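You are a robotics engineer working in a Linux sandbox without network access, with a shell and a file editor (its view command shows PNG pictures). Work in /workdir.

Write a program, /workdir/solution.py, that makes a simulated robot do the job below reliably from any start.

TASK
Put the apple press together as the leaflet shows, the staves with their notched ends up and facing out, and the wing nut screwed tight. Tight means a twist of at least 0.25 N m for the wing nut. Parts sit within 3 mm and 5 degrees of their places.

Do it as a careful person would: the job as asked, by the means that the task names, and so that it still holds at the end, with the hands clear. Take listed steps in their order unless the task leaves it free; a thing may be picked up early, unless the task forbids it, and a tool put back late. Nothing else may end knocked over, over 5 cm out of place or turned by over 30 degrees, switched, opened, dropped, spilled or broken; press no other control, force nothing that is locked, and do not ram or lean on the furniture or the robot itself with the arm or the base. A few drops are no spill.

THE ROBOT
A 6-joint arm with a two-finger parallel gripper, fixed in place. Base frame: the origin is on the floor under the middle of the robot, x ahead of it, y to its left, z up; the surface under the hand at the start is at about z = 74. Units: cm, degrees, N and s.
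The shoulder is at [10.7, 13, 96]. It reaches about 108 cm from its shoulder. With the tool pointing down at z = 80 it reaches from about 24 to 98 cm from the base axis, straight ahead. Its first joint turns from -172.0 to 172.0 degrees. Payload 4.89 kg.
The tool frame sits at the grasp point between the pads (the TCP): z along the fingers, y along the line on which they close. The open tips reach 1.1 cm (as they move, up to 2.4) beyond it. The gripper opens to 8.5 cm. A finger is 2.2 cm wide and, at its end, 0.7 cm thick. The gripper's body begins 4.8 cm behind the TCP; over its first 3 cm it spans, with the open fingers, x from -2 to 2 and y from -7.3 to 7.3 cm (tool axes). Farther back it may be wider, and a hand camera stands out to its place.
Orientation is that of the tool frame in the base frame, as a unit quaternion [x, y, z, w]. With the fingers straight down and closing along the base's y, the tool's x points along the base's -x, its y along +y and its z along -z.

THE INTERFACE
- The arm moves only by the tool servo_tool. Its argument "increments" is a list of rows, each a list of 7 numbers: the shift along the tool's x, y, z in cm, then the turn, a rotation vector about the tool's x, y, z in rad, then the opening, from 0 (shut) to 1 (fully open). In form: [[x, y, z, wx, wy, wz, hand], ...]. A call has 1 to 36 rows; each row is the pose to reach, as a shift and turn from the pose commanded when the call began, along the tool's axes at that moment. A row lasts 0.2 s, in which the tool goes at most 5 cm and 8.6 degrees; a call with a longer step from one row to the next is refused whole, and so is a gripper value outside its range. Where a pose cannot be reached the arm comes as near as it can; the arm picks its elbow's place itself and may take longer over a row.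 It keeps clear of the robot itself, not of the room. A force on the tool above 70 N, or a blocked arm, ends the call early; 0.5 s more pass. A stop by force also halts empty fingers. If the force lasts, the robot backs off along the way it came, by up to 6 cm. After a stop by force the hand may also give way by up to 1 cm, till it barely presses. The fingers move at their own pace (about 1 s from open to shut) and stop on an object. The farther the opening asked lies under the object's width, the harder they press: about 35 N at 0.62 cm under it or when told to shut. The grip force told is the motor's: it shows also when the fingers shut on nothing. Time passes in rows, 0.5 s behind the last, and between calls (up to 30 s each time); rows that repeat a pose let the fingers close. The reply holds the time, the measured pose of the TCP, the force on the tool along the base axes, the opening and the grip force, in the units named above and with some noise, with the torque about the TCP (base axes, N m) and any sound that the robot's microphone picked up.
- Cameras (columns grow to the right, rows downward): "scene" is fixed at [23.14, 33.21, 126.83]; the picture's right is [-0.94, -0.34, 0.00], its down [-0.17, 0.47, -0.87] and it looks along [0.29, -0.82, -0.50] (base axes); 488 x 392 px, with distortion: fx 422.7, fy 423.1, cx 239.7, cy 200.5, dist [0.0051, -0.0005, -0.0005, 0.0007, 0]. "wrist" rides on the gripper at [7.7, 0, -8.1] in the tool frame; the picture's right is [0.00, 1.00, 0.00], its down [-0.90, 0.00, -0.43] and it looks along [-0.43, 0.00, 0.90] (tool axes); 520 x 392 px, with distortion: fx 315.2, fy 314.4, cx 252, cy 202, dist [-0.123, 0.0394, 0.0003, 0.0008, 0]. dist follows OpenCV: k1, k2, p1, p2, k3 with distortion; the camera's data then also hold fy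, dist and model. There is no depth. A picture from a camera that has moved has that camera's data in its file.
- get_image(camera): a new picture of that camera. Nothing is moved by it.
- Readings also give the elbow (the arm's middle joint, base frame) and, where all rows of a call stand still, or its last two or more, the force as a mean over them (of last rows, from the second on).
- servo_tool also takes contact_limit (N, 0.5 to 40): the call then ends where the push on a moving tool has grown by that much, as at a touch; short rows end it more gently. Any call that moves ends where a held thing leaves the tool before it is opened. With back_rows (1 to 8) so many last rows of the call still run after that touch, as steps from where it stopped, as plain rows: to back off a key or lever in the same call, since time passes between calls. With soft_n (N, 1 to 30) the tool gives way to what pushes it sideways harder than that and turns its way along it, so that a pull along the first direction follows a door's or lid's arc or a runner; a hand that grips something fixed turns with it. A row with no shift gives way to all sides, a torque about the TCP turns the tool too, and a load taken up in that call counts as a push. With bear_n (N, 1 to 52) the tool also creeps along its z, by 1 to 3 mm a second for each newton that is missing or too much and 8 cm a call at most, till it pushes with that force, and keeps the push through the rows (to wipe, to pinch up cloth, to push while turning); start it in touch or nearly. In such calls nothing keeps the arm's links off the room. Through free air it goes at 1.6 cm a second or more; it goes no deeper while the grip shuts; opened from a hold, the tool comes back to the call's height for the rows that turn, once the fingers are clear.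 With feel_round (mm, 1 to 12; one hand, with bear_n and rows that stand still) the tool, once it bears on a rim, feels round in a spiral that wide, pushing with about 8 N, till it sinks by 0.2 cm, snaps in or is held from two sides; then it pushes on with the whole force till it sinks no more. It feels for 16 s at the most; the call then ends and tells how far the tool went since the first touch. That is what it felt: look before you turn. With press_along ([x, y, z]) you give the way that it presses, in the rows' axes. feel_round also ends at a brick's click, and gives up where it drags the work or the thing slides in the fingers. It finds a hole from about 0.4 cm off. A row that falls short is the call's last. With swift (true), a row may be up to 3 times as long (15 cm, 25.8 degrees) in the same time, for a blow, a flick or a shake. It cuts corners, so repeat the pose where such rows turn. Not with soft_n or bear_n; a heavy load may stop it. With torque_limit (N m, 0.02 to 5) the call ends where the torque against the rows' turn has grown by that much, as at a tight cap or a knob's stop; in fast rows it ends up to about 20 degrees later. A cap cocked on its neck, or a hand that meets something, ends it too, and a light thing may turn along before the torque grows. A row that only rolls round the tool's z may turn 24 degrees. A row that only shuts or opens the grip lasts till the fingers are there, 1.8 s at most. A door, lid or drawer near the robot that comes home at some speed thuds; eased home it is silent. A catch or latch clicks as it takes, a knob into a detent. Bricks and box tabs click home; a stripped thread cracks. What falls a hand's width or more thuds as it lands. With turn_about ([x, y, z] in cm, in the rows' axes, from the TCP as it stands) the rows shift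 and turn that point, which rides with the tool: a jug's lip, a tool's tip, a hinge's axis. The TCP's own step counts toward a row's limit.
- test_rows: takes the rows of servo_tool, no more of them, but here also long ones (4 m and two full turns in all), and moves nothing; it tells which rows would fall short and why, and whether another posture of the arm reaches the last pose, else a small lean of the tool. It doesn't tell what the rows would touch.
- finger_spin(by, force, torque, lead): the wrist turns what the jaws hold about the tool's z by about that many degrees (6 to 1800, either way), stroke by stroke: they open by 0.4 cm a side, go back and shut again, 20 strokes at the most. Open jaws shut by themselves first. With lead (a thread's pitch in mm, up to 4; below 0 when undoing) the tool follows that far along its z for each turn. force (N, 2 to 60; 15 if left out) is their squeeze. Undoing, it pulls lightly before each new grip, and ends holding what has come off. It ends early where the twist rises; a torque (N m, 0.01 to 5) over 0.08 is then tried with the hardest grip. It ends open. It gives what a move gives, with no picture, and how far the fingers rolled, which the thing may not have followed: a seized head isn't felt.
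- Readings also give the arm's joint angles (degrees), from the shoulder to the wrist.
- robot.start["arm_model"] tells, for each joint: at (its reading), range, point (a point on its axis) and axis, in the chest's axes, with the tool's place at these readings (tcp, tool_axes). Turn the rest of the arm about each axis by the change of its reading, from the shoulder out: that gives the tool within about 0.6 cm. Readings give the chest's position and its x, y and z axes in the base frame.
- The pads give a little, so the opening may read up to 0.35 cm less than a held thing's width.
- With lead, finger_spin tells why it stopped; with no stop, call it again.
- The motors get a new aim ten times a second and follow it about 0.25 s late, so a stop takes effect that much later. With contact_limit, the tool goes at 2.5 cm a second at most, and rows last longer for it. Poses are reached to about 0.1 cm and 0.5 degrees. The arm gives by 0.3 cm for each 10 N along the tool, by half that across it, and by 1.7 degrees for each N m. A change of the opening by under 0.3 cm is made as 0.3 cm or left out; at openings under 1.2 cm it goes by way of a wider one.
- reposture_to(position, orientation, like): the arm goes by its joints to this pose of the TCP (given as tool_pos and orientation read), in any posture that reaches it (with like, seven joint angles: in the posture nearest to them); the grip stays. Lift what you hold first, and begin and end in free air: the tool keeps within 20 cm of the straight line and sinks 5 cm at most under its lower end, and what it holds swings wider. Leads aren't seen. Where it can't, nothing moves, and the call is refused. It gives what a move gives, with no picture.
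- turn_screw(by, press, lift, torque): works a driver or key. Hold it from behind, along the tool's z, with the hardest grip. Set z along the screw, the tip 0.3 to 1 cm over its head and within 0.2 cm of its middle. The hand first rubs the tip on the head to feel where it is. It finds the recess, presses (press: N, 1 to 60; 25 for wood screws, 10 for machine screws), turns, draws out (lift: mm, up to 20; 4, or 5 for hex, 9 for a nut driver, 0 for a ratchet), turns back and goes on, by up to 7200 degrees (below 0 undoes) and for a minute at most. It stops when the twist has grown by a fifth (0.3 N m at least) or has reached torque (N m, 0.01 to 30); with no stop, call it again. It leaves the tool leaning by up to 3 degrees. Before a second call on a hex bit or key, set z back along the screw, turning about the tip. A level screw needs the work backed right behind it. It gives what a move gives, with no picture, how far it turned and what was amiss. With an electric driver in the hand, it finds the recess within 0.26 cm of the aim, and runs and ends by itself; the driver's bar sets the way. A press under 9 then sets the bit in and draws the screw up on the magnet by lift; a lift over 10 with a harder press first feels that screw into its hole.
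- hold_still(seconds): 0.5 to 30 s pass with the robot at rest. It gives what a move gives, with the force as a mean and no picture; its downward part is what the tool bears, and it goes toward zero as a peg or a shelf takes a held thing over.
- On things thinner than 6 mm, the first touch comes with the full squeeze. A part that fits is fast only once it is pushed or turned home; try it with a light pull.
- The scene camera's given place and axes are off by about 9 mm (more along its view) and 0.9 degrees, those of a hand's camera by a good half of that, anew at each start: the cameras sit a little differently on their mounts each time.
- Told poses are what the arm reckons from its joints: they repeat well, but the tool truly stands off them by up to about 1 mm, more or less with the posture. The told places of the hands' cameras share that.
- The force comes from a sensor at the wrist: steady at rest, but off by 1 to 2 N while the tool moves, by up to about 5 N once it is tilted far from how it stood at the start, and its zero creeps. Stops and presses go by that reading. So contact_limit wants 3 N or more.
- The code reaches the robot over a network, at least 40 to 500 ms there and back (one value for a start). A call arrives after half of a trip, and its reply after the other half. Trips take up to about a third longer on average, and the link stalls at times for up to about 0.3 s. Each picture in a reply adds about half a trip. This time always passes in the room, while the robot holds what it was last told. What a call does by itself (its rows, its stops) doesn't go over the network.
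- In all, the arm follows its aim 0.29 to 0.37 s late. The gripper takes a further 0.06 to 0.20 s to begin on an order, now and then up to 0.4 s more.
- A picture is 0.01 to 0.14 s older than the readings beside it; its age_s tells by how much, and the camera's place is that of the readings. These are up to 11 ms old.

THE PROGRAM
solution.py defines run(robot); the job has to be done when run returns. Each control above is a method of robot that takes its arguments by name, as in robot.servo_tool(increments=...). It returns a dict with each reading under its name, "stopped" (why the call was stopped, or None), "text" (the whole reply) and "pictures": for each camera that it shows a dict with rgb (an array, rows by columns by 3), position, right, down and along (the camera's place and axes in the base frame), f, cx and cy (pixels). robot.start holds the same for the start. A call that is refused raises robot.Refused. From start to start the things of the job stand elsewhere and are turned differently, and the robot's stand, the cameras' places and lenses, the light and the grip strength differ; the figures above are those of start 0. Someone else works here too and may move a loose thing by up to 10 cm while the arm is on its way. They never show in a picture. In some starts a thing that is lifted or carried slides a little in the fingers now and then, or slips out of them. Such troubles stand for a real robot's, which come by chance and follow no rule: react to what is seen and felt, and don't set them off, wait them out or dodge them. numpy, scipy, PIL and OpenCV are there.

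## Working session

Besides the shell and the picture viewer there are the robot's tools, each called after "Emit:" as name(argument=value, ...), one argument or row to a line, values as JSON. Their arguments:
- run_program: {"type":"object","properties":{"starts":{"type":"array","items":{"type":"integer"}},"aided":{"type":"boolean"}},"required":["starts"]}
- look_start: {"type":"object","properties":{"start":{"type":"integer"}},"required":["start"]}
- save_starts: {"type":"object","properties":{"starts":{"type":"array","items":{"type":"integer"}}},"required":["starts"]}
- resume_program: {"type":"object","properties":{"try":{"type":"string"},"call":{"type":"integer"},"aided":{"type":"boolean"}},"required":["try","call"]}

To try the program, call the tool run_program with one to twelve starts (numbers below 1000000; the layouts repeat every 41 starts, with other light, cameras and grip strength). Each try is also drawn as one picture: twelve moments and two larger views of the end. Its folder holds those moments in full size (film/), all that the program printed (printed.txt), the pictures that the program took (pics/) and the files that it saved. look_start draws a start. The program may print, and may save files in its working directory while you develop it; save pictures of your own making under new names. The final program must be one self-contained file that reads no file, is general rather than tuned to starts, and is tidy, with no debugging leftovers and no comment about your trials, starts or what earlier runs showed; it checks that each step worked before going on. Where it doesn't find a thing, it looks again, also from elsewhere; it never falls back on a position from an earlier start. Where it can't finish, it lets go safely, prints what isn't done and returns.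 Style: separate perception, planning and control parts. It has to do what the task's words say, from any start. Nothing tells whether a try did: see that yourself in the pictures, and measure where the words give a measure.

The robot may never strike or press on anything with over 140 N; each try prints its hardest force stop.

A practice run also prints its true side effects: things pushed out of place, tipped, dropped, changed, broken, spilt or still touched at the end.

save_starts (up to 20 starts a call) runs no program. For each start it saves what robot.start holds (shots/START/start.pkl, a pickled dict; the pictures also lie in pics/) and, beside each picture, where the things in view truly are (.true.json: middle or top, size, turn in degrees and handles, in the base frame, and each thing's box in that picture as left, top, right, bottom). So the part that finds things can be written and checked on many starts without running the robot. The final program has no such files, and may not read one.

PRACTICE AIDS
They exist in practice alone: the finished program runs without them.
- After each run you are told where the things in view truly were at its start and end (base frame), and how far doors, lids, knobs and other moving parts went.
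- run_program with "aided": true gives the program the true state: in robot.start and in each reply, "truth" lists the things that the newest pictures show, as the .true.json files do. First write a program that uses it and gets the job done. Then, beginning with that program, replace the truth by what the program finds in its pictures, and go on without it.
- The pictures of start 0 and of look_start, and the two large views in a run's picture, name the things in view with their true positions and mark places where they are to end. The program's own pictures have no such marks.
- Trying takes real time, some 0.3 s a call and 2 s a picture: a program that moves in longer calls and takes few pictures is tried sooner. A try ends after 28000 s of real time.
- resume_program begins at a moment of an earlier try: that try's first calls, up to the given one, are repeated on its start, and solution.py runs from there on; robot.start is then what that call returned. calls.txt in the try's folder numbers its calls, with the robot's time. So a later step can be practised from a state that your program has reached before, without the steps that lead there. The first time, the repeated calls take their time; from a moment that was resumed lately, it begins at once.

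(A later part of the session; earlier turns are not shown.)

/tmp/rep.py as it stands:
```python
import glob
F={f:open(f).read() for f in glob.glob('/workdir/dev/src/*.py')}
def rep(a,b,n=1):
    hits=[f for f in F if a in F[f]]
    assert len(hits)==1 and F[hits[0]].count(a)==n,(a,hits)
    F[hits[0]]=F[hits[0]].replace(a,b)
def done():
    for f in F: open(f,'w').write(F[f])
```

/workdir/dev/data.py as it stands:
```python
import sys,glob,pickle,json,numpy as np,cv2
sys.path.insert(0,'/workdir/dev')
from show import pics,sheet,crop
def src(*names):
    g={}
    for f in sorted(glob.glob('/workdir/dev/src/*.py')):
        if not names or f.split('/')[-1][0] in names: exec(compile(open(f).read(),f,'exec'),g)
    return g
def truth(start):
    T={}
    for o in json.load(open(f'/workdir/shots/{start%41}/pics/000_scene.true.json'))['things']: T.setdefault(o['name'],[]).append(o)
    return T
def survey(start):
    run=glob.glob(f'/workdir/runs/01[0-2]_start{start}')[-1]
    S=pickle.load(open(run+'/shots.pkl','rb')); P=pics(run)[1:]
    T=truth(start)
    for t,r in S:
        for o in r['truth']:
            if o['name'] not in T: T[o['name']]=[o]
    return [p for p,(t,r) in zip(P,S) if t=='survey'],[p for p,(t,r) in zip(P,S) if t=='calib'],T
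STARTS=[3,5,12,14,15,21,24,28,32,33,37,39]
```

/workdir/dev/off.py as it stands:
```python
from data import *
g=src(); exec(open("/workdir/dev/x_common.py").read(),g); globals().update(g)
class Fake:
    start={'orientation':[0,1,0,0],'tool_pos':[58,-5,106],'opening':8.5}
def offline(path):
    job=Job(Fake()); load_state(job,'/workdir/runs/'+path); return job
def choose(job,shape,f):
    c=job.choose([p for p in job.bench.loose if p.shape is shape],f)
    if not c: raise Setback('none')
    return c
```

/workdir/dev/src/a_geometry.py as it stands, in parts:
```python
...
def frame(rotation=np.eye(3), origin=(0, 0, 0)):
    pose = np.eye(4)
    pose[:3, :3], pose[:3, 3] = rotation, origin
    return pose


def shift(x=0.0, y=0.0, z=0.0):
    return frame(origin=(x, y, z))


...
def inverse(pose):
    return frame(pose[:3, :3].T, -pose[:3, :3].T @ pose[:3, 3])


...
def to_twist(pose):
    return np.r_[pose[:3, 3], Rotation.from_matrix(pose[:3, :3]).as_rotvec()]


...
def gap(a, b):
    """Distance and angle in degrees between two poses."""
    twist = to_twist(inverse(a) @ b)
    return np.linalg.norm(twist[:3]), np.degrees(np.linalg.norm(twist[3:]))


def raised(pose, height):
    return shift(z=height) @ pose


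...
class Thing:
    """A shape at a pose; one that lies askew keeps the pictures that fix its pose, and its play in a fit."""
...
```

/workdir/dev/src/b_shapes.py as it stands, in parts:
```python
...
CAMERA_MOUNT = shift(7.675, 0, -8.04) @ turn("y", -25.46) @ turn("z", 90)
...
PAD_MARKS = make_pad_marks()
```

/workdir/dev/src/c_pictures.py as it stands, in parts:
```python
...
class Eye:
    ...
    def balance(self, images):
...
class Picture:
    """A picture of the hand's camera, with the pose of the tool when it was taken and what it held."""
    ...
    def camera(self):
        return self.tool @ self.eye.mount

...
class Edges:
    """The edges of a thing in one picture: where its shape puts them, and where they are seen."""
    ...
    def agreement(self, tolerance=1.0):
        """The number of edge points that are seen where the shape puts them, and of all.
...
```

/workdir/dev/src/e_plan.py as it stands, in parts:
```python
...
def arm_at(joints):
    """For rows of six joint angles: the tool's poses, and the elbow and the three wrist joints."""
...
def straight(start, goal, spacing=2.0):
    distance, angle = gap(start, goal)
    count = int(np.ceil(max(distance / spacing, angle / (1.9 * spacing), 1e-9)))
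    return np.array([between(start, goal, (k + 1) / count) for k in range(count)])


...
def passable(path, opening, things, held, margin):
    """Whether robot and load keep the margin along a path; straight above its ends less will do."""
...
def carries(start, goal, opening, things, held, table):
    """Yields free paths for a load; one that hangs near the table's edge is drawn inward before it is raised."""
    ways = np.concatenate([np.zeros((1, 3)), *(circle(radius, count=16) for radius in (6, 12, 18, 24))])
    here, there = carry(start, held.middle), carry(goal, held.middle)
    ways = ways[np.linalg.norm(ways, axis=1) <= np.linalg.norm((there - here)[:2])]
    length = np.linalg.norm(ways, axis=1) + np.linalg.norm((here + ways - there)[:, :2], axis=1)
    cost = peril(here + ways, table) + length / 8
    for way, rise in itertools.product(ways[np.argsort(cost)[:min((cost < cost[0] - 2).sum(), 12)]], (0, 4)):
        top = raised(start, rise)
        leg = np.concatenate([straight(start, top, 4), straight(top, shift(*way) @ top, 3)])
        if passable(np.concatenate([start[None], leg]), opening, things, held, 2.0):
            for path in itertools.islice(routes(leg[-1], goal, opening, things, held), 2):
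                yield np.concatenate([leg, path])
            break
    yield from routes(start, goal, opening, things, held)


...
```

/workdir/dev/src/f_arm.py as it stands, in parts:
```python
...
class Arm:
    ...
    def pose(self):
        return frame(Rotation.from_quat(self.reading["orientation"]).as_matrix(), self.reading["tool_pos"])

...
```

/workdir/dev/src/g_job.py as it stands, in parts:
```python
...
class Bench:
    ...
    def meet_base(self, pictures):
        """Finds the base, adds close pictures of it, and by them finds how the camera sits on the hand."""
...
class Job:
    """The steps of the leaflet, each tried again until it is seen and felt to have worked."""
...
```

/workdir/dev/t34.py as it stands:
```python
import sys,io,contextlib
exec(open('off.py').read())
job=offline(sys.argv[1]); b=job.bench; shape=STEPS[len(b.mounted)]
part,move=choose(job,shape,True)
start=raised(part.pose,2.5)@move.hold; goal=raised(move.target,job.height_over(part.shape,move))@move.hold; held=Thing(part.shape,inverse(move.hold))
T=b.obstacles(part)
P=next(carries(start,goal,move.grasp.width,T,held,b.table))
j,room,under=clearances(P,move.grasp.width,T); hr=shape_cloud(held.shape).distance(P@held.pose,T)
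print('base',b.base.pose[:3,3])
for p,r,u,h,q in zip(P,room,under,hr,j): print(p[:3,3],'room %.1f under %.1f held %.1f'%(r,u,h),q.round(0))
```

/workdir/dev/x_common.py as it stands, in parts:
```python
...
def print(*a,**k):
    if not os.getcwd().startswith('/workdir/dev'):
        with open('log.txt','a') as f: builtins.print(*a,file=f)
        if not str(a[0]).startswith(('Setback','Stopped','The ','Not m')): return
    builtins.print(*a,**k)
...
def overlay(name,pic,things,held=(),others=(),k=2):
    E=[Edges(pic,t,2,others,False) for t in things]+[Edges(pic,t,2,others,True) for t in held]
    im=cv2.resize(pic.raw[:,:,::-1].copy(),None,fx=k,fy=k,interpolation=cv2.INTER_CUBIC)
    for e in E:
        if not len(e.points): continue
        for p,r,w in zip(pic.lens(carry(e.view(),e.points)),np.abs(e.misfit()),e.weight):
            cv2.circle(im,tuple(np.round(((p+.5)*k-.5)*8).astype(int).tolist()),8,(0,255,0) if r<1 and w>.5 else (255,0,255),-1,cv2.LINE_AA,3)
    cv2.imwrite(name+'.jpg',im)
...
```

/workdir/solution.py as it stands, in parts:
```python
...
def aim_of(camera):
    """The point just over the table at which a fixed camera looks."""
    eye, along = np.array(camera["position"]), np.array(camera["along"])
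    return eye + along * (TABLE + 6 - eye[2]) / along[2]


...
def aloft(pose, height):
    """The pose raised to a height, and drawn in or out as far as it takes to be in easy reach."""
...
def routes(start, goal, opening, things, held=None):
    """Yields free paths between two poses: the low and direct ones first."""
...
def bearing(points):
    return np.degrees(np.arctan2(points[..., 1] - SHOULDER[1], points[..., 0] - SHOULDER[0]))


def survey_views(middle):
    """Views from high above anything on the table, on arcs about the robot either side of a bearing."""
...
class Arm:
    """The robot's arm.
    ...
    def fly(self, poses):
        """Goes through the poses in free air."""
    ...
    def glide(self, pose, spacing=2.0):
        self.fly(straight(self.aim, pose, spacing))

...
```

```bash
cd /workdir/dev; python3 - <<'E'
exec(open('/tmp/rep.py').read())
rep('''[:min((cost < cost[0] - 2).sum(), 12)]], (0, 4)):
        top = raised(start, rise)
        leg = np.concatenate([straight(start, top, 4), straight(top, shift(*way) @ top, 3)])
        if passable(np.concatenate([start[None], leg]), opening, things, held, 2.0):
''','''[:min((cost < cost[0] - 2).sum(), 16)]], (1, 5)):
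        top = raised(start, rise)
        leg = np.concatenate([straight(start, top, 3), straight(top, shift(*way) @ top, 3)])
        there_and_back = np.concatenate([start[None], leg, leg[::-1], start[None]])
        if passable(there_and_back, opening, things, held, 3.0):
''')
done()
E
python3 t34.py 047_start72/state_253.pkl | head -12; python3 t34.py 047_start65/state_369.pkl | head -8; python3 t34.py 047_start67/state_354.pkl; grep -n "" ../runs/047_start67/calls.txt | sed -n 355,372p
```

```text
hoop [ 42.   -66.09  74.86] cost 1.7 True lean 12
base [ 43.65 -39.08  74.  ]
[ 33.59 -64.55  80.29] room 4.0 under 3.7 held 4.0 [-82.  39.  92. 135.  79. 109.]
[ 36.36 -63.4   80.29] room 4.0 under 3.7 held 4.0 [-79.  39.  92. 136.  79. 112.]
[ 39.13 -62.25  80.29] room 4.0 under 3.7 held 4.0 [-77.  39.  92. 136.  79. 114.]
[ 41.9  -61.1   80.29] room 4.0 under 3.7 held 4.0 [-74.  39.  92. 137.  79. 117.]
[ 44.67 -59.96  80.29] room 4.0 under 3.7 held 4.0 [-72.  40.  91. 137.  79. 119.]
[ 44.67 -59.96  84.1 ] room 4.0 under 4.0 held 4.0 [-72.  36.  90. 133.  79. 119.]
[ 44.67 -59.96  87.92] room 4.0 under 4.0 held 4.0 [-72.  34.  89. 128.  79. 119.]
[ 44.67 -59.96  91.73] room 4.0 under 4.0 held 4.0 [-72.  31.  86. 123.  79. 119.]
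[ 44.67 -59.96  95.55] room 4.0 under 4.0 held 4.0 [-72.  29.  84. 118.  79. 119.]
[ 44.67 -59.96  99.37] room 4.0 under 4.0 held 4.0 [-72.  27.  81. 113.  79. 119.]
block [39.43 28.06 75.17] cost 0.7 True lean 0
base [44.33 49.79 74.  ]
[39.43 28.06 81.7 ] room 4.0 under 4.0 held 4.0 [  22.   12.  132.  144.   90. -108.]
[39.43 28.06 84.2 ] room 4.0 under 4.0 held 4.0 [  22.    8.  131.  139.   90. -108.]
[37.31 30.18 84.2 ] room 4.0 under 4.0 held 4.0 [  26.    8.  131.  139.   90. -104.]
[35.18 32.3  84.2 ] room 4.0 under 4.0 held 4.0 [  30.    8.  131.  139.   90. -100.]
[33.06 34.42 84.2 ] room 4.0 under 4.0 held 4.0 [ 34.   8. 131. 139.  90. -96.]
[30.94 36.54 84.2 ] room 4.0 under 4.0 held 4.0 [ 38.   9. 130. 139.  90. -92.]
follower [ 89.82 -67.06  78.55] cost 3.6 True lean 44
base [ 66.36 -40.06  74.  ]
[ 88.91 -66.35  87.86] room 4.0 under 4.0 held 4.0 [-47.  82.  13. 139.  83.  -7.]
[ 88.35 -65.89  91.69] room 4.0 under 4.0 held 4.0 [-48.  77.  19. 139.  83.  -7.]
[ 87.78 -65.44  95.52] room 4.0 under 4.0 held 4.0 [-48.  73.  22. 138.  83.  -7.]
[ 87.21 -64.98  99.34] room 4.0 under 4.0 held 4.0 [-48.  69.  23. 135.  83.  -7.]
[ 86.64 -64.53 103.17] room 4.0 under 4.0 held 4.0 [-48.  66.  22. 133.  83.  -7.]
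[ 86.08 -64.07 107.  ] room 4.0 under 4.0 held 4.0 [-48.  65.  21. 129.  83.  -7.]
[ 85.79 -63.05 107.  ] room 4.0 under 4.0 held 4.0 [-47.  62.  24. 129.  85.  -4.]
[ 84.93 -60.8  107.  ] room 4.0 under 4.0 held 4.0 [-45.  58.  31. 131.  90.   2.]
[ 83.7  -58.35 107.  ] room 4.0 under 4.0 held 4.0 [-44.  54.  39. 132.  95.   8.]
[ 82.06 -55.69 107.01] room 4.0 under 4.0 held 4.0 [-42.  49.  46. 133.  99.  14.]
[ 80.15 -53.03 107.02] room 4.0 under 4.0 held 4.0 [-40.  45.  53. 134. 104.  20.]
[ 78.09 -50.47 107.03] room 4.0 under 4.0 held 4.0 [-39.  41.  60. 135. 108.  25.]
[ 75.94 -48.07 107.03] room 4.0 under 4.0 held 4.0 [-37.  38.  66. 136. 112.  30.]
[ 73.64 -45.72 107.03] room 4.0 under 4.0 held 3.9 [-36.  34.  71. 137. 116.  35.]
[ 71.29 -43.49 107.03] room 4.0 under 4.0 held 3.7 [-35.  31.  77. 138. 119.  40.]
[ 68.85 -41.34 107.02] room 4.0 under 4.0 held 3.6 [-34.  28.  82. 139. 123.  44.]
[ 66.36 -39.27 107.  ] room 4.0 under 4.0 held 3.7 [-32.  25.  87. 139. 126.  49.]
[ 66.36 -39.27 104.85] room 4.0 under 4.0 held 1.5 [-32.  26.  89. 142. 126.  49.]
355:355 680.6 s test_rows
356:356 684.6 s servo_tool
357:357 684.8 s get_image
358:358 687.9 s servo_tool
359:359 688.1 s get_image
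360:360 691.0 s servo_tool
361:361 692.9 s servo_tool
362:362 694.3 s servo_tool
363:363 712.9 s servo_tool
364:364 714.5 s servo_tool
365:365 716.3 s servo_tool
366:366 716.5 s test_rows
367:367 721.1 s servo_tool
368:368 721.3 s get_image
369:369 721.5 s test_rows
370:370 726.3 s servo_tool
371:371 727.8 s servo_tool
372:372 727.9 s get_image
```

```bash
cd /workdir/runs; grep -v -E "^   down|^    support" 047_start80/log.txt | grep -v -E "seat [0-9]+ short" | cut -c1-140 | head -120; ls 047_start80/*.jpg | head -20
```

```text
base 0.87
STATE 37 t 49.2
strainer [  8.   -83.31  75.15] cost 2.0 True lean 38
  confirm 0.99 [-0.    0.02 -0.    0.   -0.   45.03]
  confirm 0.95 [ 0.01 -0.03  0.    0.    0.   -0.04]
   shut t 93.4  [0.2, 1.3, -1.4] 2.4 
  held 0.13 0.11 0.85 [ 0.4   0.73  0.52  0.05 -0.09 -0.22]
  base [ 0.1  -0.02  0.13]
  held 0.99 0.15 1.00 [ 0.02  0.03  0.01  0.41 -0.18 -0.06]
  base [0.09 0.02 0.19]
  held 0.98 0.39 0.98 [ 0.    0.01  0.    0.57 -0.25 -0.04]
  base [ 0.1  -0.    0.21]
Setback: the strainer would not go into its place
   at [ 23.85 -74.11  97.32] t 213.8  [-0.3, 1.3, -2.8] 2.4 
  base again [ 24.11 -74.37] 44.062577934550355
  held 0.99 0.12 0.84 [0. 0. 0. 0. 0. 0.]
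strainer [  7.   -84.    75.15] cost 2.0 True lean 38
  confirm 0.59 [ 0.01 -0.7  -0.   -0.   -0.   -1.58]
  confirm 0.96 [-0.01 -0.12  0.    0.    0.    1.47]
   shut t 269.8  [0.8, 1.8, -0.4] 2.4 
  held 0.15 0.10 0.81 [ 0.39  0.7   0.52  0.12 -0.28 -0.16]
  base [-0.09 -0.01 -0.28]
  held 0.95 0.66 0.95 [ 0.02  0.03  0.01  0.44 -0.36  0.07]
  base [-0.07 -0.   -0.16]
  held 0.98 0.46 0.98 [ 0.    0.    0.    0.43 -0.25 -0.07]
  base [-0.04 -0.03 -0.24]
Setback: the strainer would not go into its place
   at [ 24.32 -74.61  97.33] t 394.4  [-0.8, -2.6, -0.4] 2.4 
  base again [ 24.09 -74.37] 44.00658756302672
  held 0.99 0.10 0.83 [0. 0. 0. 0. 0. 0.]
strainer [  7.   -84.    75.15] cost 2.0 True lean 38
  confirm 0.50 [-0.01 -0.67 -0.   -0.   -0.   -1.9 ]
  confirm 0.94 [-0.   -0.1  -0.    0.   -0.    1.65]
   shut t 457.4  [-0.6, 1.1, 0.3] 2.4 
  held 0.14 0.11 0.85 [ 0.37  0.66  0.53  0.22 -0.16  0.04]
  base [ 0.09 -0.01 -0.07]
  held 1.00 0.13 1.00 [ 0.01  0.02  0.01  0.62 -0.27  0.  ]
  base [ 0.06 -0.02 -0.16]
  held 0.98 0.15 0.98 [0. 0. 0. 0. 0. 0.]
  base [ 0.1  -0.03 -0.15]
Setback: the strainer would not go into its place
   at [ 24.07 -74.03  97.35] t 584.4  [-1.9, 0.0, -1.1] 2.4 
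  base again [ 24.09 -74.37] 43.978825497457436
  held 1.00 0.89 0.85 [0. 0. 0. 0. 0. 0.]
strainer [  7.   -84.    75.15] cost 2.0 True lean 38
  confirm 0.17 [ 0.04 -0.12 -0.    0.    0.   31.98]
Setback: the strainer is not where it was
   at [  7.   -77.79  84.26] t 631.1  [0.3, 0.5, -0.2] 4.8 
  hunt strainer 1.22 [  6.94 -84.85  75.15] down [-0.  0.  1.]  0.99 0.79 0.11
  found strainer off 0.27
strainer [  6.94 -84.85  75.15] cost 2.8 True lean 50
  confirm 0.05 [ 0.1  -0.01 -0.   -0.   -0.   12.46]
Setback: the strainer is not where it was
   at [  5.13 -77.24  82.73] t 668.2  [0.0, 1.2, 0.3] 4.8 
  hunt strainer 1.24 [ 11.67 -89.11  75.15] down [-0. -0.  1.]  0.99 0.81 0.11
  found strainer off 0.25
strainer [ 11.67 -89.11  75.15] cost 2.0 True lean 38
  confirm 1.00 [-0.04  0.01 -0.    0.   -0.   -0.01]
  confirm 0.95 [ 0.01 -0.01 -0.    0.    0.    0.01]
   shut t 743.6  [-0.3, 1.2, 0.5] 2.4 
  held 0.03 0.10 0.51 [ 0.12  0.43  0.41 -0.38  0.09  0.18]
  base [-0.06  0.03 -0.16]
STATE 526 t 774.3
stave [ 62.67 -34.96  79.5 ] cost 0.5 True lean 40
  confirm 0.93 [-0.02  0.    0.    0.   -0.   -3.13]
  confirm 0.84 [ 0.03 -0.01 -0.    0.    0.    1.45]
   shut t 797.1  [-0.6, 1.2, 0.3] 1.0 
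  held 0.32 0.38 0.64 [-0.1   0.87  0.41  1.36  0.5   0.17]
  base [ 0.01  0.11 -0.02]
  base [ 0.03  0.08 -0.02]
  held 0.80 0.82 0.84 [ 0.01 -0.02  0.01 -0.61 -0.07  0.03]
  base [ 0.02  0.1  -0.27]
  base [0.01 0.04 0.01]
  held 0.83 0.57 0.82 [0. 0. 0. 0. 0. 0.]
  base [ 0.01  0.07 -0.05]
  base [ 0.02  0.08 -0.04]
Setback: the stave would not go into its place
   at [ 29.66 -74.37  90.37] t 930.5  [-0.1, 1.2, -1.5] 1.0 
  base again [ 24.11 -74.36] 43.91221335484445
  held 0.60 0.58 0.48 [0. 0. 0. 0. 0. 0.]
stave [ 47.5  -59.71  79.5 ] cost 0.5 True lean 40
  confirm 0.91 [ 0.04  0.04 -0.   -0.   -0.    0.67]
  confirm 0.92 [ 0.   -0.04 -0.   -0.   -0.   -0.23]
   shut t 999.0  [1.0, 2.4, 0.0] 1.0 
  held 0.39 0.44 0.48 [ 0.05 -0.26  0.33  1.18 -0.09 -0.25]
  base [-0.09 -0.02 -0.11]
  base [-0.05 -0.04  0.09]
STATE 699 t 1028.8
stave [ 38.58 -23.21  79.5 ] cost 0.5 True lean 40
  confirm 0.77 [ 0.02  0.02 -0.    0.    0.   -1.48]
  confirm 0.79 [-0.04 -0.02 -0.    0.    0.   -0.38]
   shut t 1052.2  [0.1, 1.8, 0.1] 1.0 
  held 0.41 0.40 0.67 [-0.04  0.78  0.39  0.3   0.22  0.26]
  base [-0.01  0.09  0.2 ]
  base [-0.01  0.04  0.18]
  held 0.83 0.78 0.84 [-0.02  0.    0.02 -0.31  0.09  0.11]
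  base [-0.    0.08  0.31]
  base [-0.02  0.04  0.16]
  held 0.82 0.60 0.83 [-0.01  0.02  0.01 -0.    0.02 -0.01]
  base [0.02 0.1  0.19]
  base [-0.01  0.03  0.08]
Setback: the stave would not go into its place
   at [ 29.73 -74.46  90.45] t 1185.0  [0.7, 1.8, -1.5] 1.0 
  base again [ 24.13 -74.36] 44.012417667863275
  held 0.47 0.38 0.70 [-0.   -0.56 -0.08 -3.06 -0.02  0.04]
stave [ 64.  -51.   79.5] cost 0.5 True lean 40
  confirm 0.92 [ 0.41  0.63 -0.    0.    0.    0.31]
  confirm 0.93 [ 0.02  0.   -0.    0.    0.01  0.27]
   shut t 1248.9  [0.0, 2.8, -1.1] 1.0 
  held 0.37 0.42 0.69 [ 0.04 -0.69  0.39 -0.92 -0.08 -0.18]
  base [0.09 0.02 0.03]
  base [ 0.05 -0.03 -0.25]
  held 0.86 0.73 0.87 [-0.02  0.01  0.01  0.87  0.1  -0.02]
  base [ 0.07  0.   -0.01]
  base [ 0.04 -0.03 -0.18]
  held 0.81 0.69 0.81 [-0.02  0.   -0.    0.05  0.09  0.06]
  base [ 0.06 -0.01 -0.09]
  base [ 0.05 -0.05 -0.18]
Setback: the stave would not go into its place
   at [ 24.42 -68.87  90.59] t 1388.2  [-1.2, 0.8, -0.9] 1.0 
047_start80/0102_base.jpg
047_start80/0102_held.jpg
047_start80/0116_base.jpg
047_start80/0116_held.jpg
047_start80/0153_base.jpg
047_start80/0153_held.jpg
047_start80/0242_held.jpg
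047_start80/0278_base.jpg
047_start80/0278_held.jpg
047_start80/0290_base.jpg
047_start80/0290_held.jpg
047_start80/0326_base.jpg
047_start80/0326_held.jpg
047_start80/0428_held.jpg
047_start80/0466_base.jpg
047_start80/0466_held.jpg
047_start80/0480_base.jpg
047_start80/0480_held.jpg
047_start80/0520_base.jpg
047_start80/0520_held.jpg
```

```bash
cd /workdir/dev; grep -n "PAD_MARKS\|CAMERA_MOUNT" -A3 src/b_shapes.py | head -60; cat > t35.py <<'E'
"""replay of the calibration: t35.py RUN"""
import sys,json,os
exec(open('off.py').read())
def load(run):
    D=[]
    for f in sorted(glob.glob('/workdir/runs/'+run+'/pics/*_wrist.png'))[1:13]:
        d=json.load(open(f[:-4]+'.json')); d['rgb']=cv2.imread(f)[:,:,::-1].copy(); D.append(d)
    return D
def tw(eye): t=to_twist(inverse(CAMERA_MOUNT)@eye.mount); return np.r_[t[:3],np.degrees(t[3:])]
if __name__=='__main__':
    D=load(sys.argv[1]); job=Job(Fake()); b=job.bench; eye=job.arm.eye
    P=[Picture(d,eye,8.5) for d in D]; eye.balance([p.raw for p in P[:9]])
    for p in P: print(p.tool[:3,3],p.camera[:3,2],p.camera[:3,0])
    it=iter(P[9:]); b.travel=lambda *a:True; job.arm.picture=lambda:next(it)
    f0=g['fit']
    def fit(thing,pics,*a,**k):
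        r=f0(thing,pics,*a,**k)
        if k.get('calibrate'): print(len(pics),'share %.2f'%r,thing.pose[:3,3],'mount',tw(eye),'marks',[np.round(Edges(p,Thing(PAD_MARKS,np.eye(4)),3,held=True).agreement(),1).tolist() for p in pics[:3]])
        return r
    g['fit']=fit
    pics=P[:9]; b.meet_base(pics)
    os.chdir('/workdir/v')
    for k in range(3): overlay('cal%d'%k,pics[k],[b.base],[Thing(PAD_MARKS,np.eye(4))])
    cv2.imwrite('cal.png',np.hstack([cv2.imread('cal%d.jpg'%k) for k in range(2)]))
E
python3 t35.py 047_start80; ls -d ../runs/*_start39; python3 -c "
import pickle,glob,numpy as np
exec(open('off.py').read())
for f in sorted(glob.glob('/workdir/runs/04[47]*/state_[34][0-9].pkl')):
    d=pickle.load(open(f,'rb')); t=to_twist(inverse(CAMERA_MOUNT)@d['mount']); print(f[14:26],np.r_[t[:3],np.degrees(t[3:])])
"
```

```text
125:CAMERA_MOUNT = shift(7.675, 0, -8.04) @ turn("y", -25.46) @ turn("z", 90)
126-
127-
128-def tip_reach(opening):
--
173:PAD_MARKS = make_pad_marks()
[  6.   -39.84 114.04] [ 0.   -0.31 -0.95] [ 1.  0. -0.]
[ 26.3  -34.25 114.01] [ 0.16 -0.27 -0.95] [ 0.86  0.51 -0.  ]
[ 41.05 -18.95 114.04] [ 0.27 -0.14 -0.95] [0.47 0.88 0.  ]
[ 60.99 -32.3  112.85] [ 0.35 -0.21 -0.91] [ 0.51  0.86 -0.  ]
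[ 60.12 -53.04 112.82] [ 0.29 -0.28 -0.91] [0.7  0.72 0.  ]
[ 39.43 -54.36 112.85] [ 0.22 -0.34 -0.91] [0.85 0.53 0.  ]
[ 28.87 -72.36 112.83] [ 0.12 -0.39 -0.92] [ 0.95  0.3  -0.  ]
[  9.95 -63.78 112.87] [ 0.03 -0.4  -0.91] [1.   0.07 0.  ]
[  6.01 -75.81 112.87] [ 0.   -0.4  -0.91] [ 1.    0.01 -0.  ]
[ 28.11 -73.79 100.32] [-0.34 -0.05 -0.94] [ 0.15 -0.99 -0.  ]
[ 21.48 -63.63  97.64] [ 0.15 -0.63 -0.77] [ 0.97  0.24 -0.  ]
[ 20.16 -75.69 100.3 ] [ 0.32  0.11 -0.94] [-0.32  0.95  0.  ]
6 share 0.86 [ 24.12 -74.4   74.  ] mount [ 0.56  0.33 -2.35  0.64 -0.04 -0.48] marks [[14.7, 45.9], [11.0, 45.9], [14.2, 45.9]]
9 share 0.86 [ 24.09 -74.34  74.  ] mount [ 0.37  0.05 -2.33  0.39  0.14 -0.43] marks [[0.0, 48.3], [1.1, 48.3], [2.0, 48.3]]
9 share 0.87 [ 24.09 -74.34  74.  ] mount [ 0.36  0.07 -2.32  0.41  0.16 -0.42] marks [[1.1, 48.2], [3.2, 48.2], [2.8, 48.2]]
base 0.87
../runs/010_start39
../runs/032_start39
044_start51/ [-0.49  0.04  1.02 -0.4   0.13  0.32]
044_start52/ [-0.36  0.23 -0.19  0.29 -0.35 -0.38]
044_start53/ [ 0.75  0.   -0.97  0.61  0.51 -0.22]
044_start54/ [-0.38 -0.18 -0.9  -0.57 -0.03  0.25]
044_start55/ [-0.63 -0.24 -0.6   0.49  0.07 -0.06]
044_start56/ [ 0.7   0.62  0.51 -0.09 -0.03  0.26]
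044_start57/ [ 0.    0.49  0.24  0.25 -0.2   0.1 ]
044_start59/ [ 0.46  0.04 -0.54 -0.48 -0.19 -0.35]
044_start60/ [-0.2  -0.21  0.46  0.15 -0.59  0.27]
044_start61/ [-0.03  0.27 -0.09  0.24  0.69 -0.12]
044_start62/ [ 0.17  0.12 -0.74  0.61  0.57  0.33]
047_start57/ [ 0.01  0.49  0.25  0.25 -0.21  0.12]
047_start65/ [-0.47  0.1  -0.31 -0.37 -0.36  0.65]
047_start67/ [ 0.02 -0.11 -0.94 -0.05 -0.15 -0.18]
047_start71/ [-0.39  0.05  0.04  0.2   0.54  0.18]
047_start72/ [ 0.31  0.19  0.28 -0.23  0.21 -0.75]
047_start76/ [-0.8   0.12  0.37 -0.1   0.08 -0.05]
047_start80/ [ 0.36  0.07 -2.32  0.41  0.16 -0.42]
047_start84/ [-0.31 -0.63  0.66  0.25  0.26 -0.23]
```

View /workdir/v/cal.png

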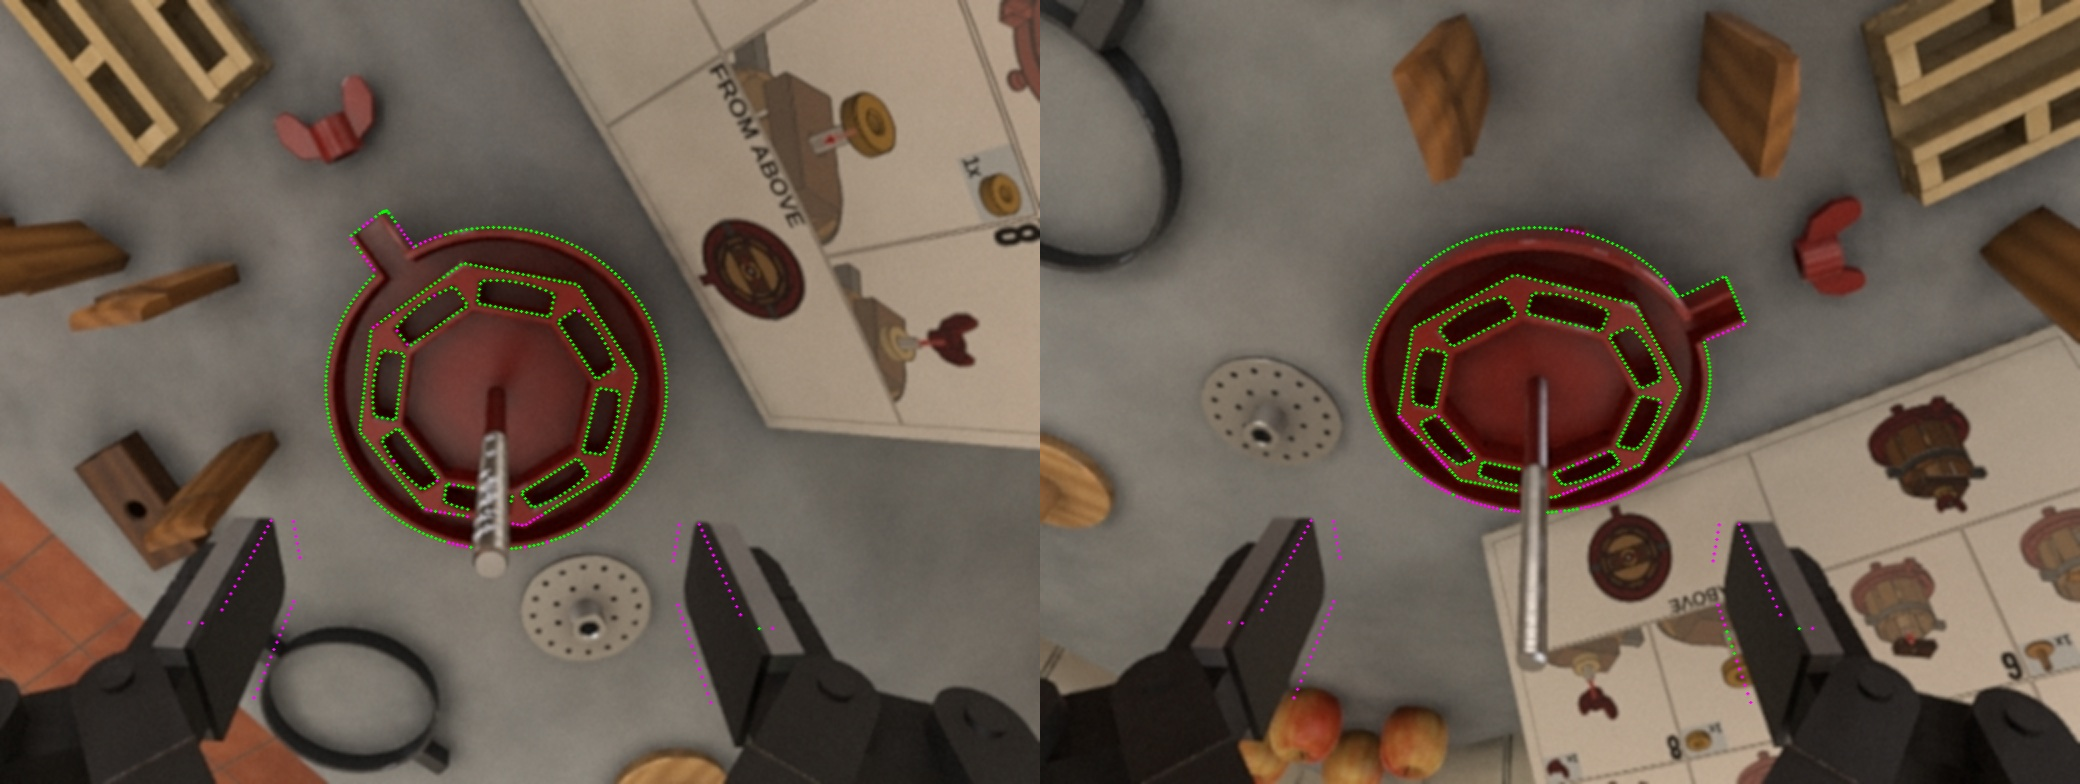

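Emit:
save_starts(
  starts=[80,57,65,67,51,53],
)

```text
shots/80: start.pkl, pics/000_scene.true.json, pics/000_wrist.true.json
shots/57: start.pkl, pics/000_scene.true.json, pics/000_wrist.true.json
shots/65: start.pkl, pics/000_scene.true.json, pics/000_wrist.true.json
shots/67: start.pkl, pics/000_scene.true.json, pics/000_wrist.true.json
shots/51: start.pkl, pics/000_scene.true.json, pics/000_wrist.true.json
shots/53: start.pkl, pics/000_scene.true.json, pics/000_wrist.true.json
```

```bash
cd /workdir/dev; sed -n 120,175p src/b_shapes.py; python3 - <<'E'
exec(open('off.py').read())
for f in sorted(glob.glob('/workdir/shots/*/start.pkl'),key=lambda f:int(f.split('/')[3])):
    s=pickle.load(open(f,'rb')); d=s['pictures']['wrist']
    tool=frame(Rotation.from_quat(s['orientation']).as_matrix(),s['tool_pos']); cam=frame(Rotation.from_matrix(np.array([d['right'],d['down'],d['along']]).T).as_matrix(),d['position'])
    t=to_twist(inverse(CAMERA_MOUNT)@inverse(tool)@cam); n=int(f.split('/')[3])
    if n>40 or n<4 or np.abs(t).max()>.05: print(n,np.r_[t[:3],np.degrees(t[3:])],round(d['f'],1),round(d['fy'],1),d['cx'],d['cy'],d['dist'],d['rgb'].shape)
E
```

```text
LEAFLET, HOLDER = make_leaflet(), make_holder()
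FOLLOWER_ON_SIDE = turn("y", 90 + np.degrees(np.arctan2(DISC_RADIUS - TUBE_RADIUS, TUBE_TOP - DISC_TOP)))

WIDEST = 8.5
PAD_GAP, PAD_HALF, PAD_TIP, PAD_RUBBER, PAD_BACK = 4.228, 1.09, 1.055, 0.14, -2.67
CAMERA_MOUNT = shift(7.675, 0, -8.04) @ turn("y", -25.46) @ turn("z", 90)


def tip_reach(opening):
    """How far the fingertips stand beyond the grasp point."""
    return 5.72 * np.sqrt(1 - ((opening / 2 - 0.57) / 5.72) ** 2) - 3.31


@functools.lru_cache(None)
def make_hand(opening):
    """The gripper in the tool's frame; its bulk takes in the body and the camera."""
    h, tip = opening / 2, tip_reach(opening)
    knuckle = np.radians(46.0 * (1 - opening / WIDEST))
    elbow = (3.06 + 3.17 * np.cos(knuckle - 0.12), -8.3 + 3.17 * np.sin(knuckle - 0.12))

    def link(side, a, b, half_x, thick):
        ring = circle(thick, count=8)[:, :2]
        return Solid([(x, side * y, z) for y, z in np.r_[ring + a, ring + b] for x in (-half_x, half_x)])

    pads = [box((-1.1, 1.1), (side * h, side * (h + 0.72)), (tip - 3.75, tip)) for side in (1, -1)]
    rest = []
    for side in (1, -1):
        rest += [box((-0.8, 0.8), (side * (h + 0.7), side * (h + 1.4)), (tip - 4.5, tip - 0.8)),
                 link(side, (h + 0.75, tip - 4.45), (h + 2.55, tip - 5.1), 1.35, 0.62),
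                 link(side, (h + 2.55, tip - 5.1), elbow, 1.2, 0.7),
                 link(side, (3.06, -8.3), elbow, 1.2, 0.7),
                 link(side, (1.32, -7.7), (h + 0.75, tip - 4.45), 1.95, 0.6)]
    rest.append(box((-2, 2), (-4.3, 4.3), (-9.6, -6.5)))
    behind = [Drum(3.9, -15, -9.5), box((-5.4, -3), (-1.5, 1.5), (-12.8, -8.2)), box((3, 8), (-1.3, 1.3), (-13, -10.3)),
              Solid(carry(shift(8.2, 0, -10.3) @ turn("y", -25.5), box(*[(-1.5, 1.5)] * 3).corners))]
    return Shape("hand", "iron", pads + rest, bulk=pads + rest + behind)


def make_pad_marks():
    """Sharp edges on the two open pads: the tip, the far side, and two of the bright flank."""
    edges = []
    for side in (1, -1):
        inner, flank = side * PAD_GAP, side * (PAD_GAP + PAD_RUBBER)
        near, far = PAD_TIP - 3.5, PAD_TIP - 0.7
        edges += [((-0.6, inner, PAD_TIP), (0.6, inner, PAD_TIP), (0, 0, -1), (0, -side, 0)),
                  ((-PAD_HALF, inner, near), (-PAD_HALF, inner, far), (1, 0, 0), (0, -side, 0)),
                  ((PAD_HALF, flank, near), (PAD_HALF, flank, far), (0, -side, 0), (1, 0, 0)),
                  ((PAD_HALF, flank + side * 0.1, PAD_BACK), (PAD_HALF, flank + side * 0.55, PAD_BACK),
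                   (0, 0, -1), (1, 0, 0))]
    marks = (*np.array(edges, float).swapaxes(0, 1), np.full(len(edges), SHADE))
    return Shape("pads", "iron", [box((-1, 1), (-1, 1), (-30, -29))], [marks], outlined=[])


PAD_MARKS = make_pad_marks()
0 [ 0.03 -0.01 -0.01  0.09  0.11 -0.12] 315.2 314.4 252.0 202.0 [-0.12  0.04  0.    0.    0.  ] (392, 520, 3)
1 [ 0.02 -0.04 -0.03 -0.1  -0.01  0.02] 315.2 314.4 252.0 202.0 [-0.12  0.04  0.    0.    0.  ] (392, 520, 3)
2 [-0.   -0.01  0.   -0.12 -0.09 -0.  ] 315.2 314.4 252.0 202.0 [-0.12  0.04  0.    0.    0.  ] (392, 520, 3)
3 [-0.01 -0.01  0.02 -0.04 -0.1   0.03] 315.2 314.4 252.0 202.0 [-0.12  0.04  0.    0.    0.  ] (392, 520, 3)
10 [-0.02 -0.05 -0.03  0.03  0.14 -0.03] 315.2 314.4 252.0 202.0 [-0.12  0.04  0.    0.    0.  ] (392, 520, 3)
11 [ 0.01 -0.06  0.   -0.09 -0.05 -0.05] 315.2 314.4 252.0 202.0 [-0.12  0.04  0.    0.    0.  ] (392, 520, 3)
13 [-0.   -0.08 -0.01 -0.06  0.   -0.01] 315.2 314.4 252.0 202.0 [-0.12  0.04  0.    0.    0.  ] (392, 520, 3)
15 [-0.01 -0.08  0.01  0.08  0.01 -0.04] 315.2 314.4 252.0 202.0 [-0.12  0.04  0.    0.    0.  ] (392, 520, 3)
18 [ 0.04 -0.06  0.03 -0.05  0.05  0.06] 315.2 314.4 252.0 202.0 [-0.12  0.04  0.    0.    0.  ] (392, 520, 3)
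23 [ 0.06 -0.07  0.02  0.04  0.02  0.01] 315.2 314.4 252.0 202.0 [-0.12  0.04  0.    0.    0.  ] (392, 520, 3)
24 [ 0.03 -0.06  0.    0.06  0.01  0.08] 315.2 314.4 252.0 202.0 [-0.12  0.04  0.    0.    0.  ] (392, 520, 3)
25 [-0.06 -0.03 -0.   -0.05  0.11 -0.  ] 315.2 314.4 252.0 202.0 [-0.12  0.04  0.    0.    0.  ] (392, 520, 3)
28 [-0.05 -0.01 -0.05 -0.06 -0.02 -0.01] 315.2 314.4 252.0 202.0 [-0.12  0.04  0.    0.    0.  ] (392, 520, 3)
38 [ 0.02 -0.07 -0.01 -0.04 -0.01 -0.  ] 315.2 314.4 252.0 202.0 [-0.12  0.04  0.    0.    0.  ] (392, 520, 3)
51 [ 0.03  0.02 -0.   -0.08 -0.08  0.07] 315.2 314.4 252.0 202.0 [-0.12  0.04  0.    0.    0.  ] (392, 520, 3)
53 [-0.03 -0.03  0.   -0.03 -0.11 -0.03] 315.2 314.4 252.0 202.0 [-0.12  0.04  0.    0.    0.  ] (392, 520, 3)
57 [ 0.02 -0.01 -0.03 -0.09  0.07  0.04] 315.2 314.4 252.0 202.0 [-0.12  0.04  0.    0.    0.  ] (392, 520, 3)
65 [-0.05 -0.01  0.04 -0.03  0.04  0.01] 315.2 314.4 252.0 202.0 [-0.12  0.04  0.    0.    0.  ] (392, 520, 3)
67 [ 0.02 -0.02 -0.03 -0.09  0.03 -0.07] 315.2 314.4 252.0 202.0 [-0.12  0.04  0.    0.    0.  ] (392, 520, 3)
80 [-0.01 -0.06  1.   -0.01  0.08  0.02] 315.2 314.4 252.0 202.0 [-0.12  0.04  0.    0.    0.  ] (392, 520, 3)
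```

Emit:
save_starts(
  starts=[100,101,102,103,104,105,106,107,108,109,110,111,112,113,114,115,116,117,118,119],
)

```text
shots/100: start.pkl, pics/000_scene.true.json, pics/000_wrist.true.json
shots/101: start.pkl, pics/000_scene.true.json, pics/000_wrist.true.json
shots/102: start.pkl, pics/000_scene.true.json, pics/000_wrist.true.json
shots/103: start.pkl, pics/000_scene.true.json, pics/000_wrist.true.json
shots/104: start.pkl, pics/000_scene.true.json, pics/000_wrist.true.json
shots/105: start.pkl, pics/000_scene.true.json, pics/000_wrist.true.json
shots/106: start.pkl, pics/000_scene.true.json, pics/000_wrist.true.json
shots/107: start.pkl, pics/000_scene.true.json, pics/000_wrist.true.json
shots/108: start.pkl, pics/000_scene.true.json, pics/000_wrist.true.json
shots/109: start.pkl, pics/000_scene.true.json, pics/000_wrist.true.json
shots/110: start.pkl, pics/000_scene.true.json, pics/000_wrist.true.json
shots/111: start.pkl, pics/000_scene.true.json, pics/000_wrist.true.json
shots/112: start.pkl, pics/000_scene.true.json, pics/000_wrist.true.json
shots/113: start.pkl, pics/000_scene.true.json, pics/000_wrist.true.json
shots/114: start.pkl, pics/000_scene.true.json, pics/000_wrist.true.json
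shots/115: start.pkl, pics/000_scene.true.json, pics/000_wrist.true.json
shots/116: start.pkl, pics/000_scene.true.json, pics/000_wrist.true.json
shots/117: start.pkl, pics/000_scene.true.json, pics/000_wrist.true.json
shots/118: start.pkl, pics/000_scene.true.json, pics/000_wrist.true.json
shots/119: start.pkl, pics/000_scene.true.json, pics/000_wrist.true.json
```

Emit:
save_starts(
  starts=[120,121,162,203,244,285,5001,5003,77777,123456,234567,345678,456789,567890,678901,789012,890123,901234,999998,999999],
)

```text
shots/120: start.pkl, pics/000_scene.true.json, pics/000_wrist.true.json
shots/121: start.pkl, pics/000_scene.true.json, pics/000_wrist.true.json
shots/162: start.pkl, pics/000_scene.true.json, pics/000_wrist.true.json
shots/203: start.pkl, pics/000_scene.true.json, pics/000_wrist.true.json
shots/244: start.pkl, pics/000_scene.true.json, pics/000_wrist.true.json
shots/285: start.pkl, pics/000_scene.true.json, pics/000_wrist.true.json
shots/5001: start.pkl, pics/000_scene.true.json, pics/000_wrist.true.json
shots/5003: start.pkl, pics/000_scene.true.json, pics/000_wrist.true.json
shots/77777: start.pkl, pics/000_scene.true.json, pics/000_wrist.true.json
shots/123456: start.pkl, pics/000_scene.true.json, pics/000_wrist.true.json
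shots/234567: start.pkl, pics/000_scene.true.json, pics/000_wrist.true.json
shots/345678: start.pkl, pics/000_scene.true.json, pics/000_wrist.true.json
shots/456789: start.pkl, pics/000_scene.true.json, pics/000_wrist.true.json
shots/567890: start.pkl, pics/000_scene.true.json, pics/000_wrist.true.json
shots/678901: start.pkl, pics/000_scene.true.json, pics/000_wrist.true.json
shots/789012: start.pkl, pics/000_scene.true.json, pics/000_wrist.true.json
shots/890123: start.pkl, pics/000_scene.true.json, pics/000_wrist.true.json
shots/901234: start.pkl, pics/000_scene.true.json, pics/000_wrist.true.json
shots/999998: start.pkl, pics/000_scene.true.json, pics/000_wrist.true.json
shots/999999: start.pkl, pics/000_scene.true.json, pics/000_wrist.true.json
```

```bash
cd /workdir/dev; python3 -c "print([n%41 for n in [120, 121, 162, 203, 244, 285, 5001, 5003, 77777, 123456, 234567, 345678, 456789, 567890, 678901, 789012, 890123, 901234, 999998, 999999]])"; cat > t36.py <<'E'
exec(open('off.py').read())
seen={}
for f in sorted(glob.glob('/workdir/shots/*/start.pkl'),key=lambda f:int(f.split('/')[3])):
    s=pickle.load(open(f,'rb')); d=s['pictures']['wrist']
    tool=frame(Rotation.from_quat(s['orientation']).as_matrix(),s['tool_pos']); cam=frame(Rotation.from_matrix(np.array([d['right'],d['down'],d['along']]).T).as_matrix(),d['position'])
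    t=to_twist(inverse(CAMERA_MOUNT)@inverse(tool)@cam); n=int(f.split('/')[3]); t=np.r_[t[:3],np.degrees(t[3:])]
    if np.abs(t[:3]).max()>.12 or np.abs(t[3:]).max()>.25: print('MOUNT',n,t)
    q=np.array(s['joint angles'])[[0,1,3,4,5,6]]; fk=arm_at(q[None])[0][0]
    if gap(fk,tool)[0]>.3: print('FK',n,gap(fk,tool))
    seen.setdefault(str((round(d['f'],1),round(d['fy'],1),d['cx'],d['cy'],list(d['dist']),d['rgb'].shape,np.round(s['chest position'],0)+0,round(s['opening'],0))),[]).append(n)
for k,v in seen.items(): print(k,len(v),v[:8])
print(s.keys()); print(d.keys()); print(s['tool_pos'],s['orientation'],d['position'],d['right'])
E
python3 t36.py
```

```text
[38, 39, 39, 39, 39, 39, 40, 1, 0, 5, 6, 7, 8, 40, 23, 8, 13, 13, 8, 9]
MOUNT 80 [-0.01 -0.06  1.   -0.01  0.08  0.02]
MOUNT 234567 [ 0.02 -0.27  0.   -0.04 -0.05  0.03]
(315.2, 314.4, 252.0, 202.0, [np.float64(-0.123), np.float64(0.0394), np.float64(0.0003), np.float64(0.0008), np.float64(0.0)], (392, 520, 3), array([ 0.,  0., 96.]), 9.0) 78 [0, 1, 3, 4, 5, 6, 7, 8]
(315.2, 314.4, 252.0, 202.0, [np.float64(-0.123), np.float64(0.0394), np.float64(0.0003), np.float64(0.0008), np.float64(0.0)], (392, 520, 3), array([ 0.,  0., 96.]), 8.0) 8 [2, 21, 36, 67, 111, 118, 121, 999998]
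dict_keys(['stopped', 'text', 't', 'tool_pos', 'orientation', 'contact_force', 'wrist_torque', 'opening', 'grip_force', 'joint angles', 'elbow', 'chest position', 'chest axes', 'pictures', 'arm_model'])
dict_keys(['position', 'right', 'down', 'along', 'f', 'cx', 'cy', 'fy', 'dist', 'model', 'age_s', 'rgb'])
[29.73, 55.16, 107.96] [0.0, 1.0, 0.0, 0.0] [ 22.1   55.18 115.99] [-0.  1. -0.]
```

```bash
cd /workdir; python3 - <<'E'
import glob
src='\n\n\n'.join(open(f).read() for f in sorted(glob.glob('/workdir/dev/src/*.py')))
src=''.join(l for l in src.splitlines(True) if not l.rstrip().endswith('#D'))
src+='''

def run(robot):
    np.set_printoptions(precision=3,suppress=True)
    arm=Arm(robot)
    def told(r,s):
        d=r['pictures']['wrist']
        tool=frame(Rotation.from_quat(s['orientation']).as_matrix(),s['tool_pos']); cam=frame(Rotation.from_matrix(np.array([d['right'],d['down'],d['along']]).T).as_matrix(),d['position'])
        t=to_twist(inverse(CAMERA_MOUNT)@inverse(tool)@cam); return np.r_[t[:3],np.degrees(t[3:])]
    print(told(robot.start,robot.start))
    arm.glide(aloft(arm.aim,114),4)
    for k,view in enumerate(survey_views(bearing(aim_of(robot.start["pictures"]["scene"])))[:6]):
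        arm.fly(next(routes(arm.aim,view,8.5,[])))
        r=robot.get_image(camera='wrist')
        if not k: print([k for k in r], r['pictures']['wrist']['position'].tolist(),r['pictures']['wrist']['right'].tolist(), arm.reading['orientation'], list(arm.reading.get('pictures',[])))
        print(told(r,arm.reading), told(r,r) if 'tool_pos' in r else '')
'''
open('/workdir/solution.py','w').write(src)
E
```

```text
(no output)
```

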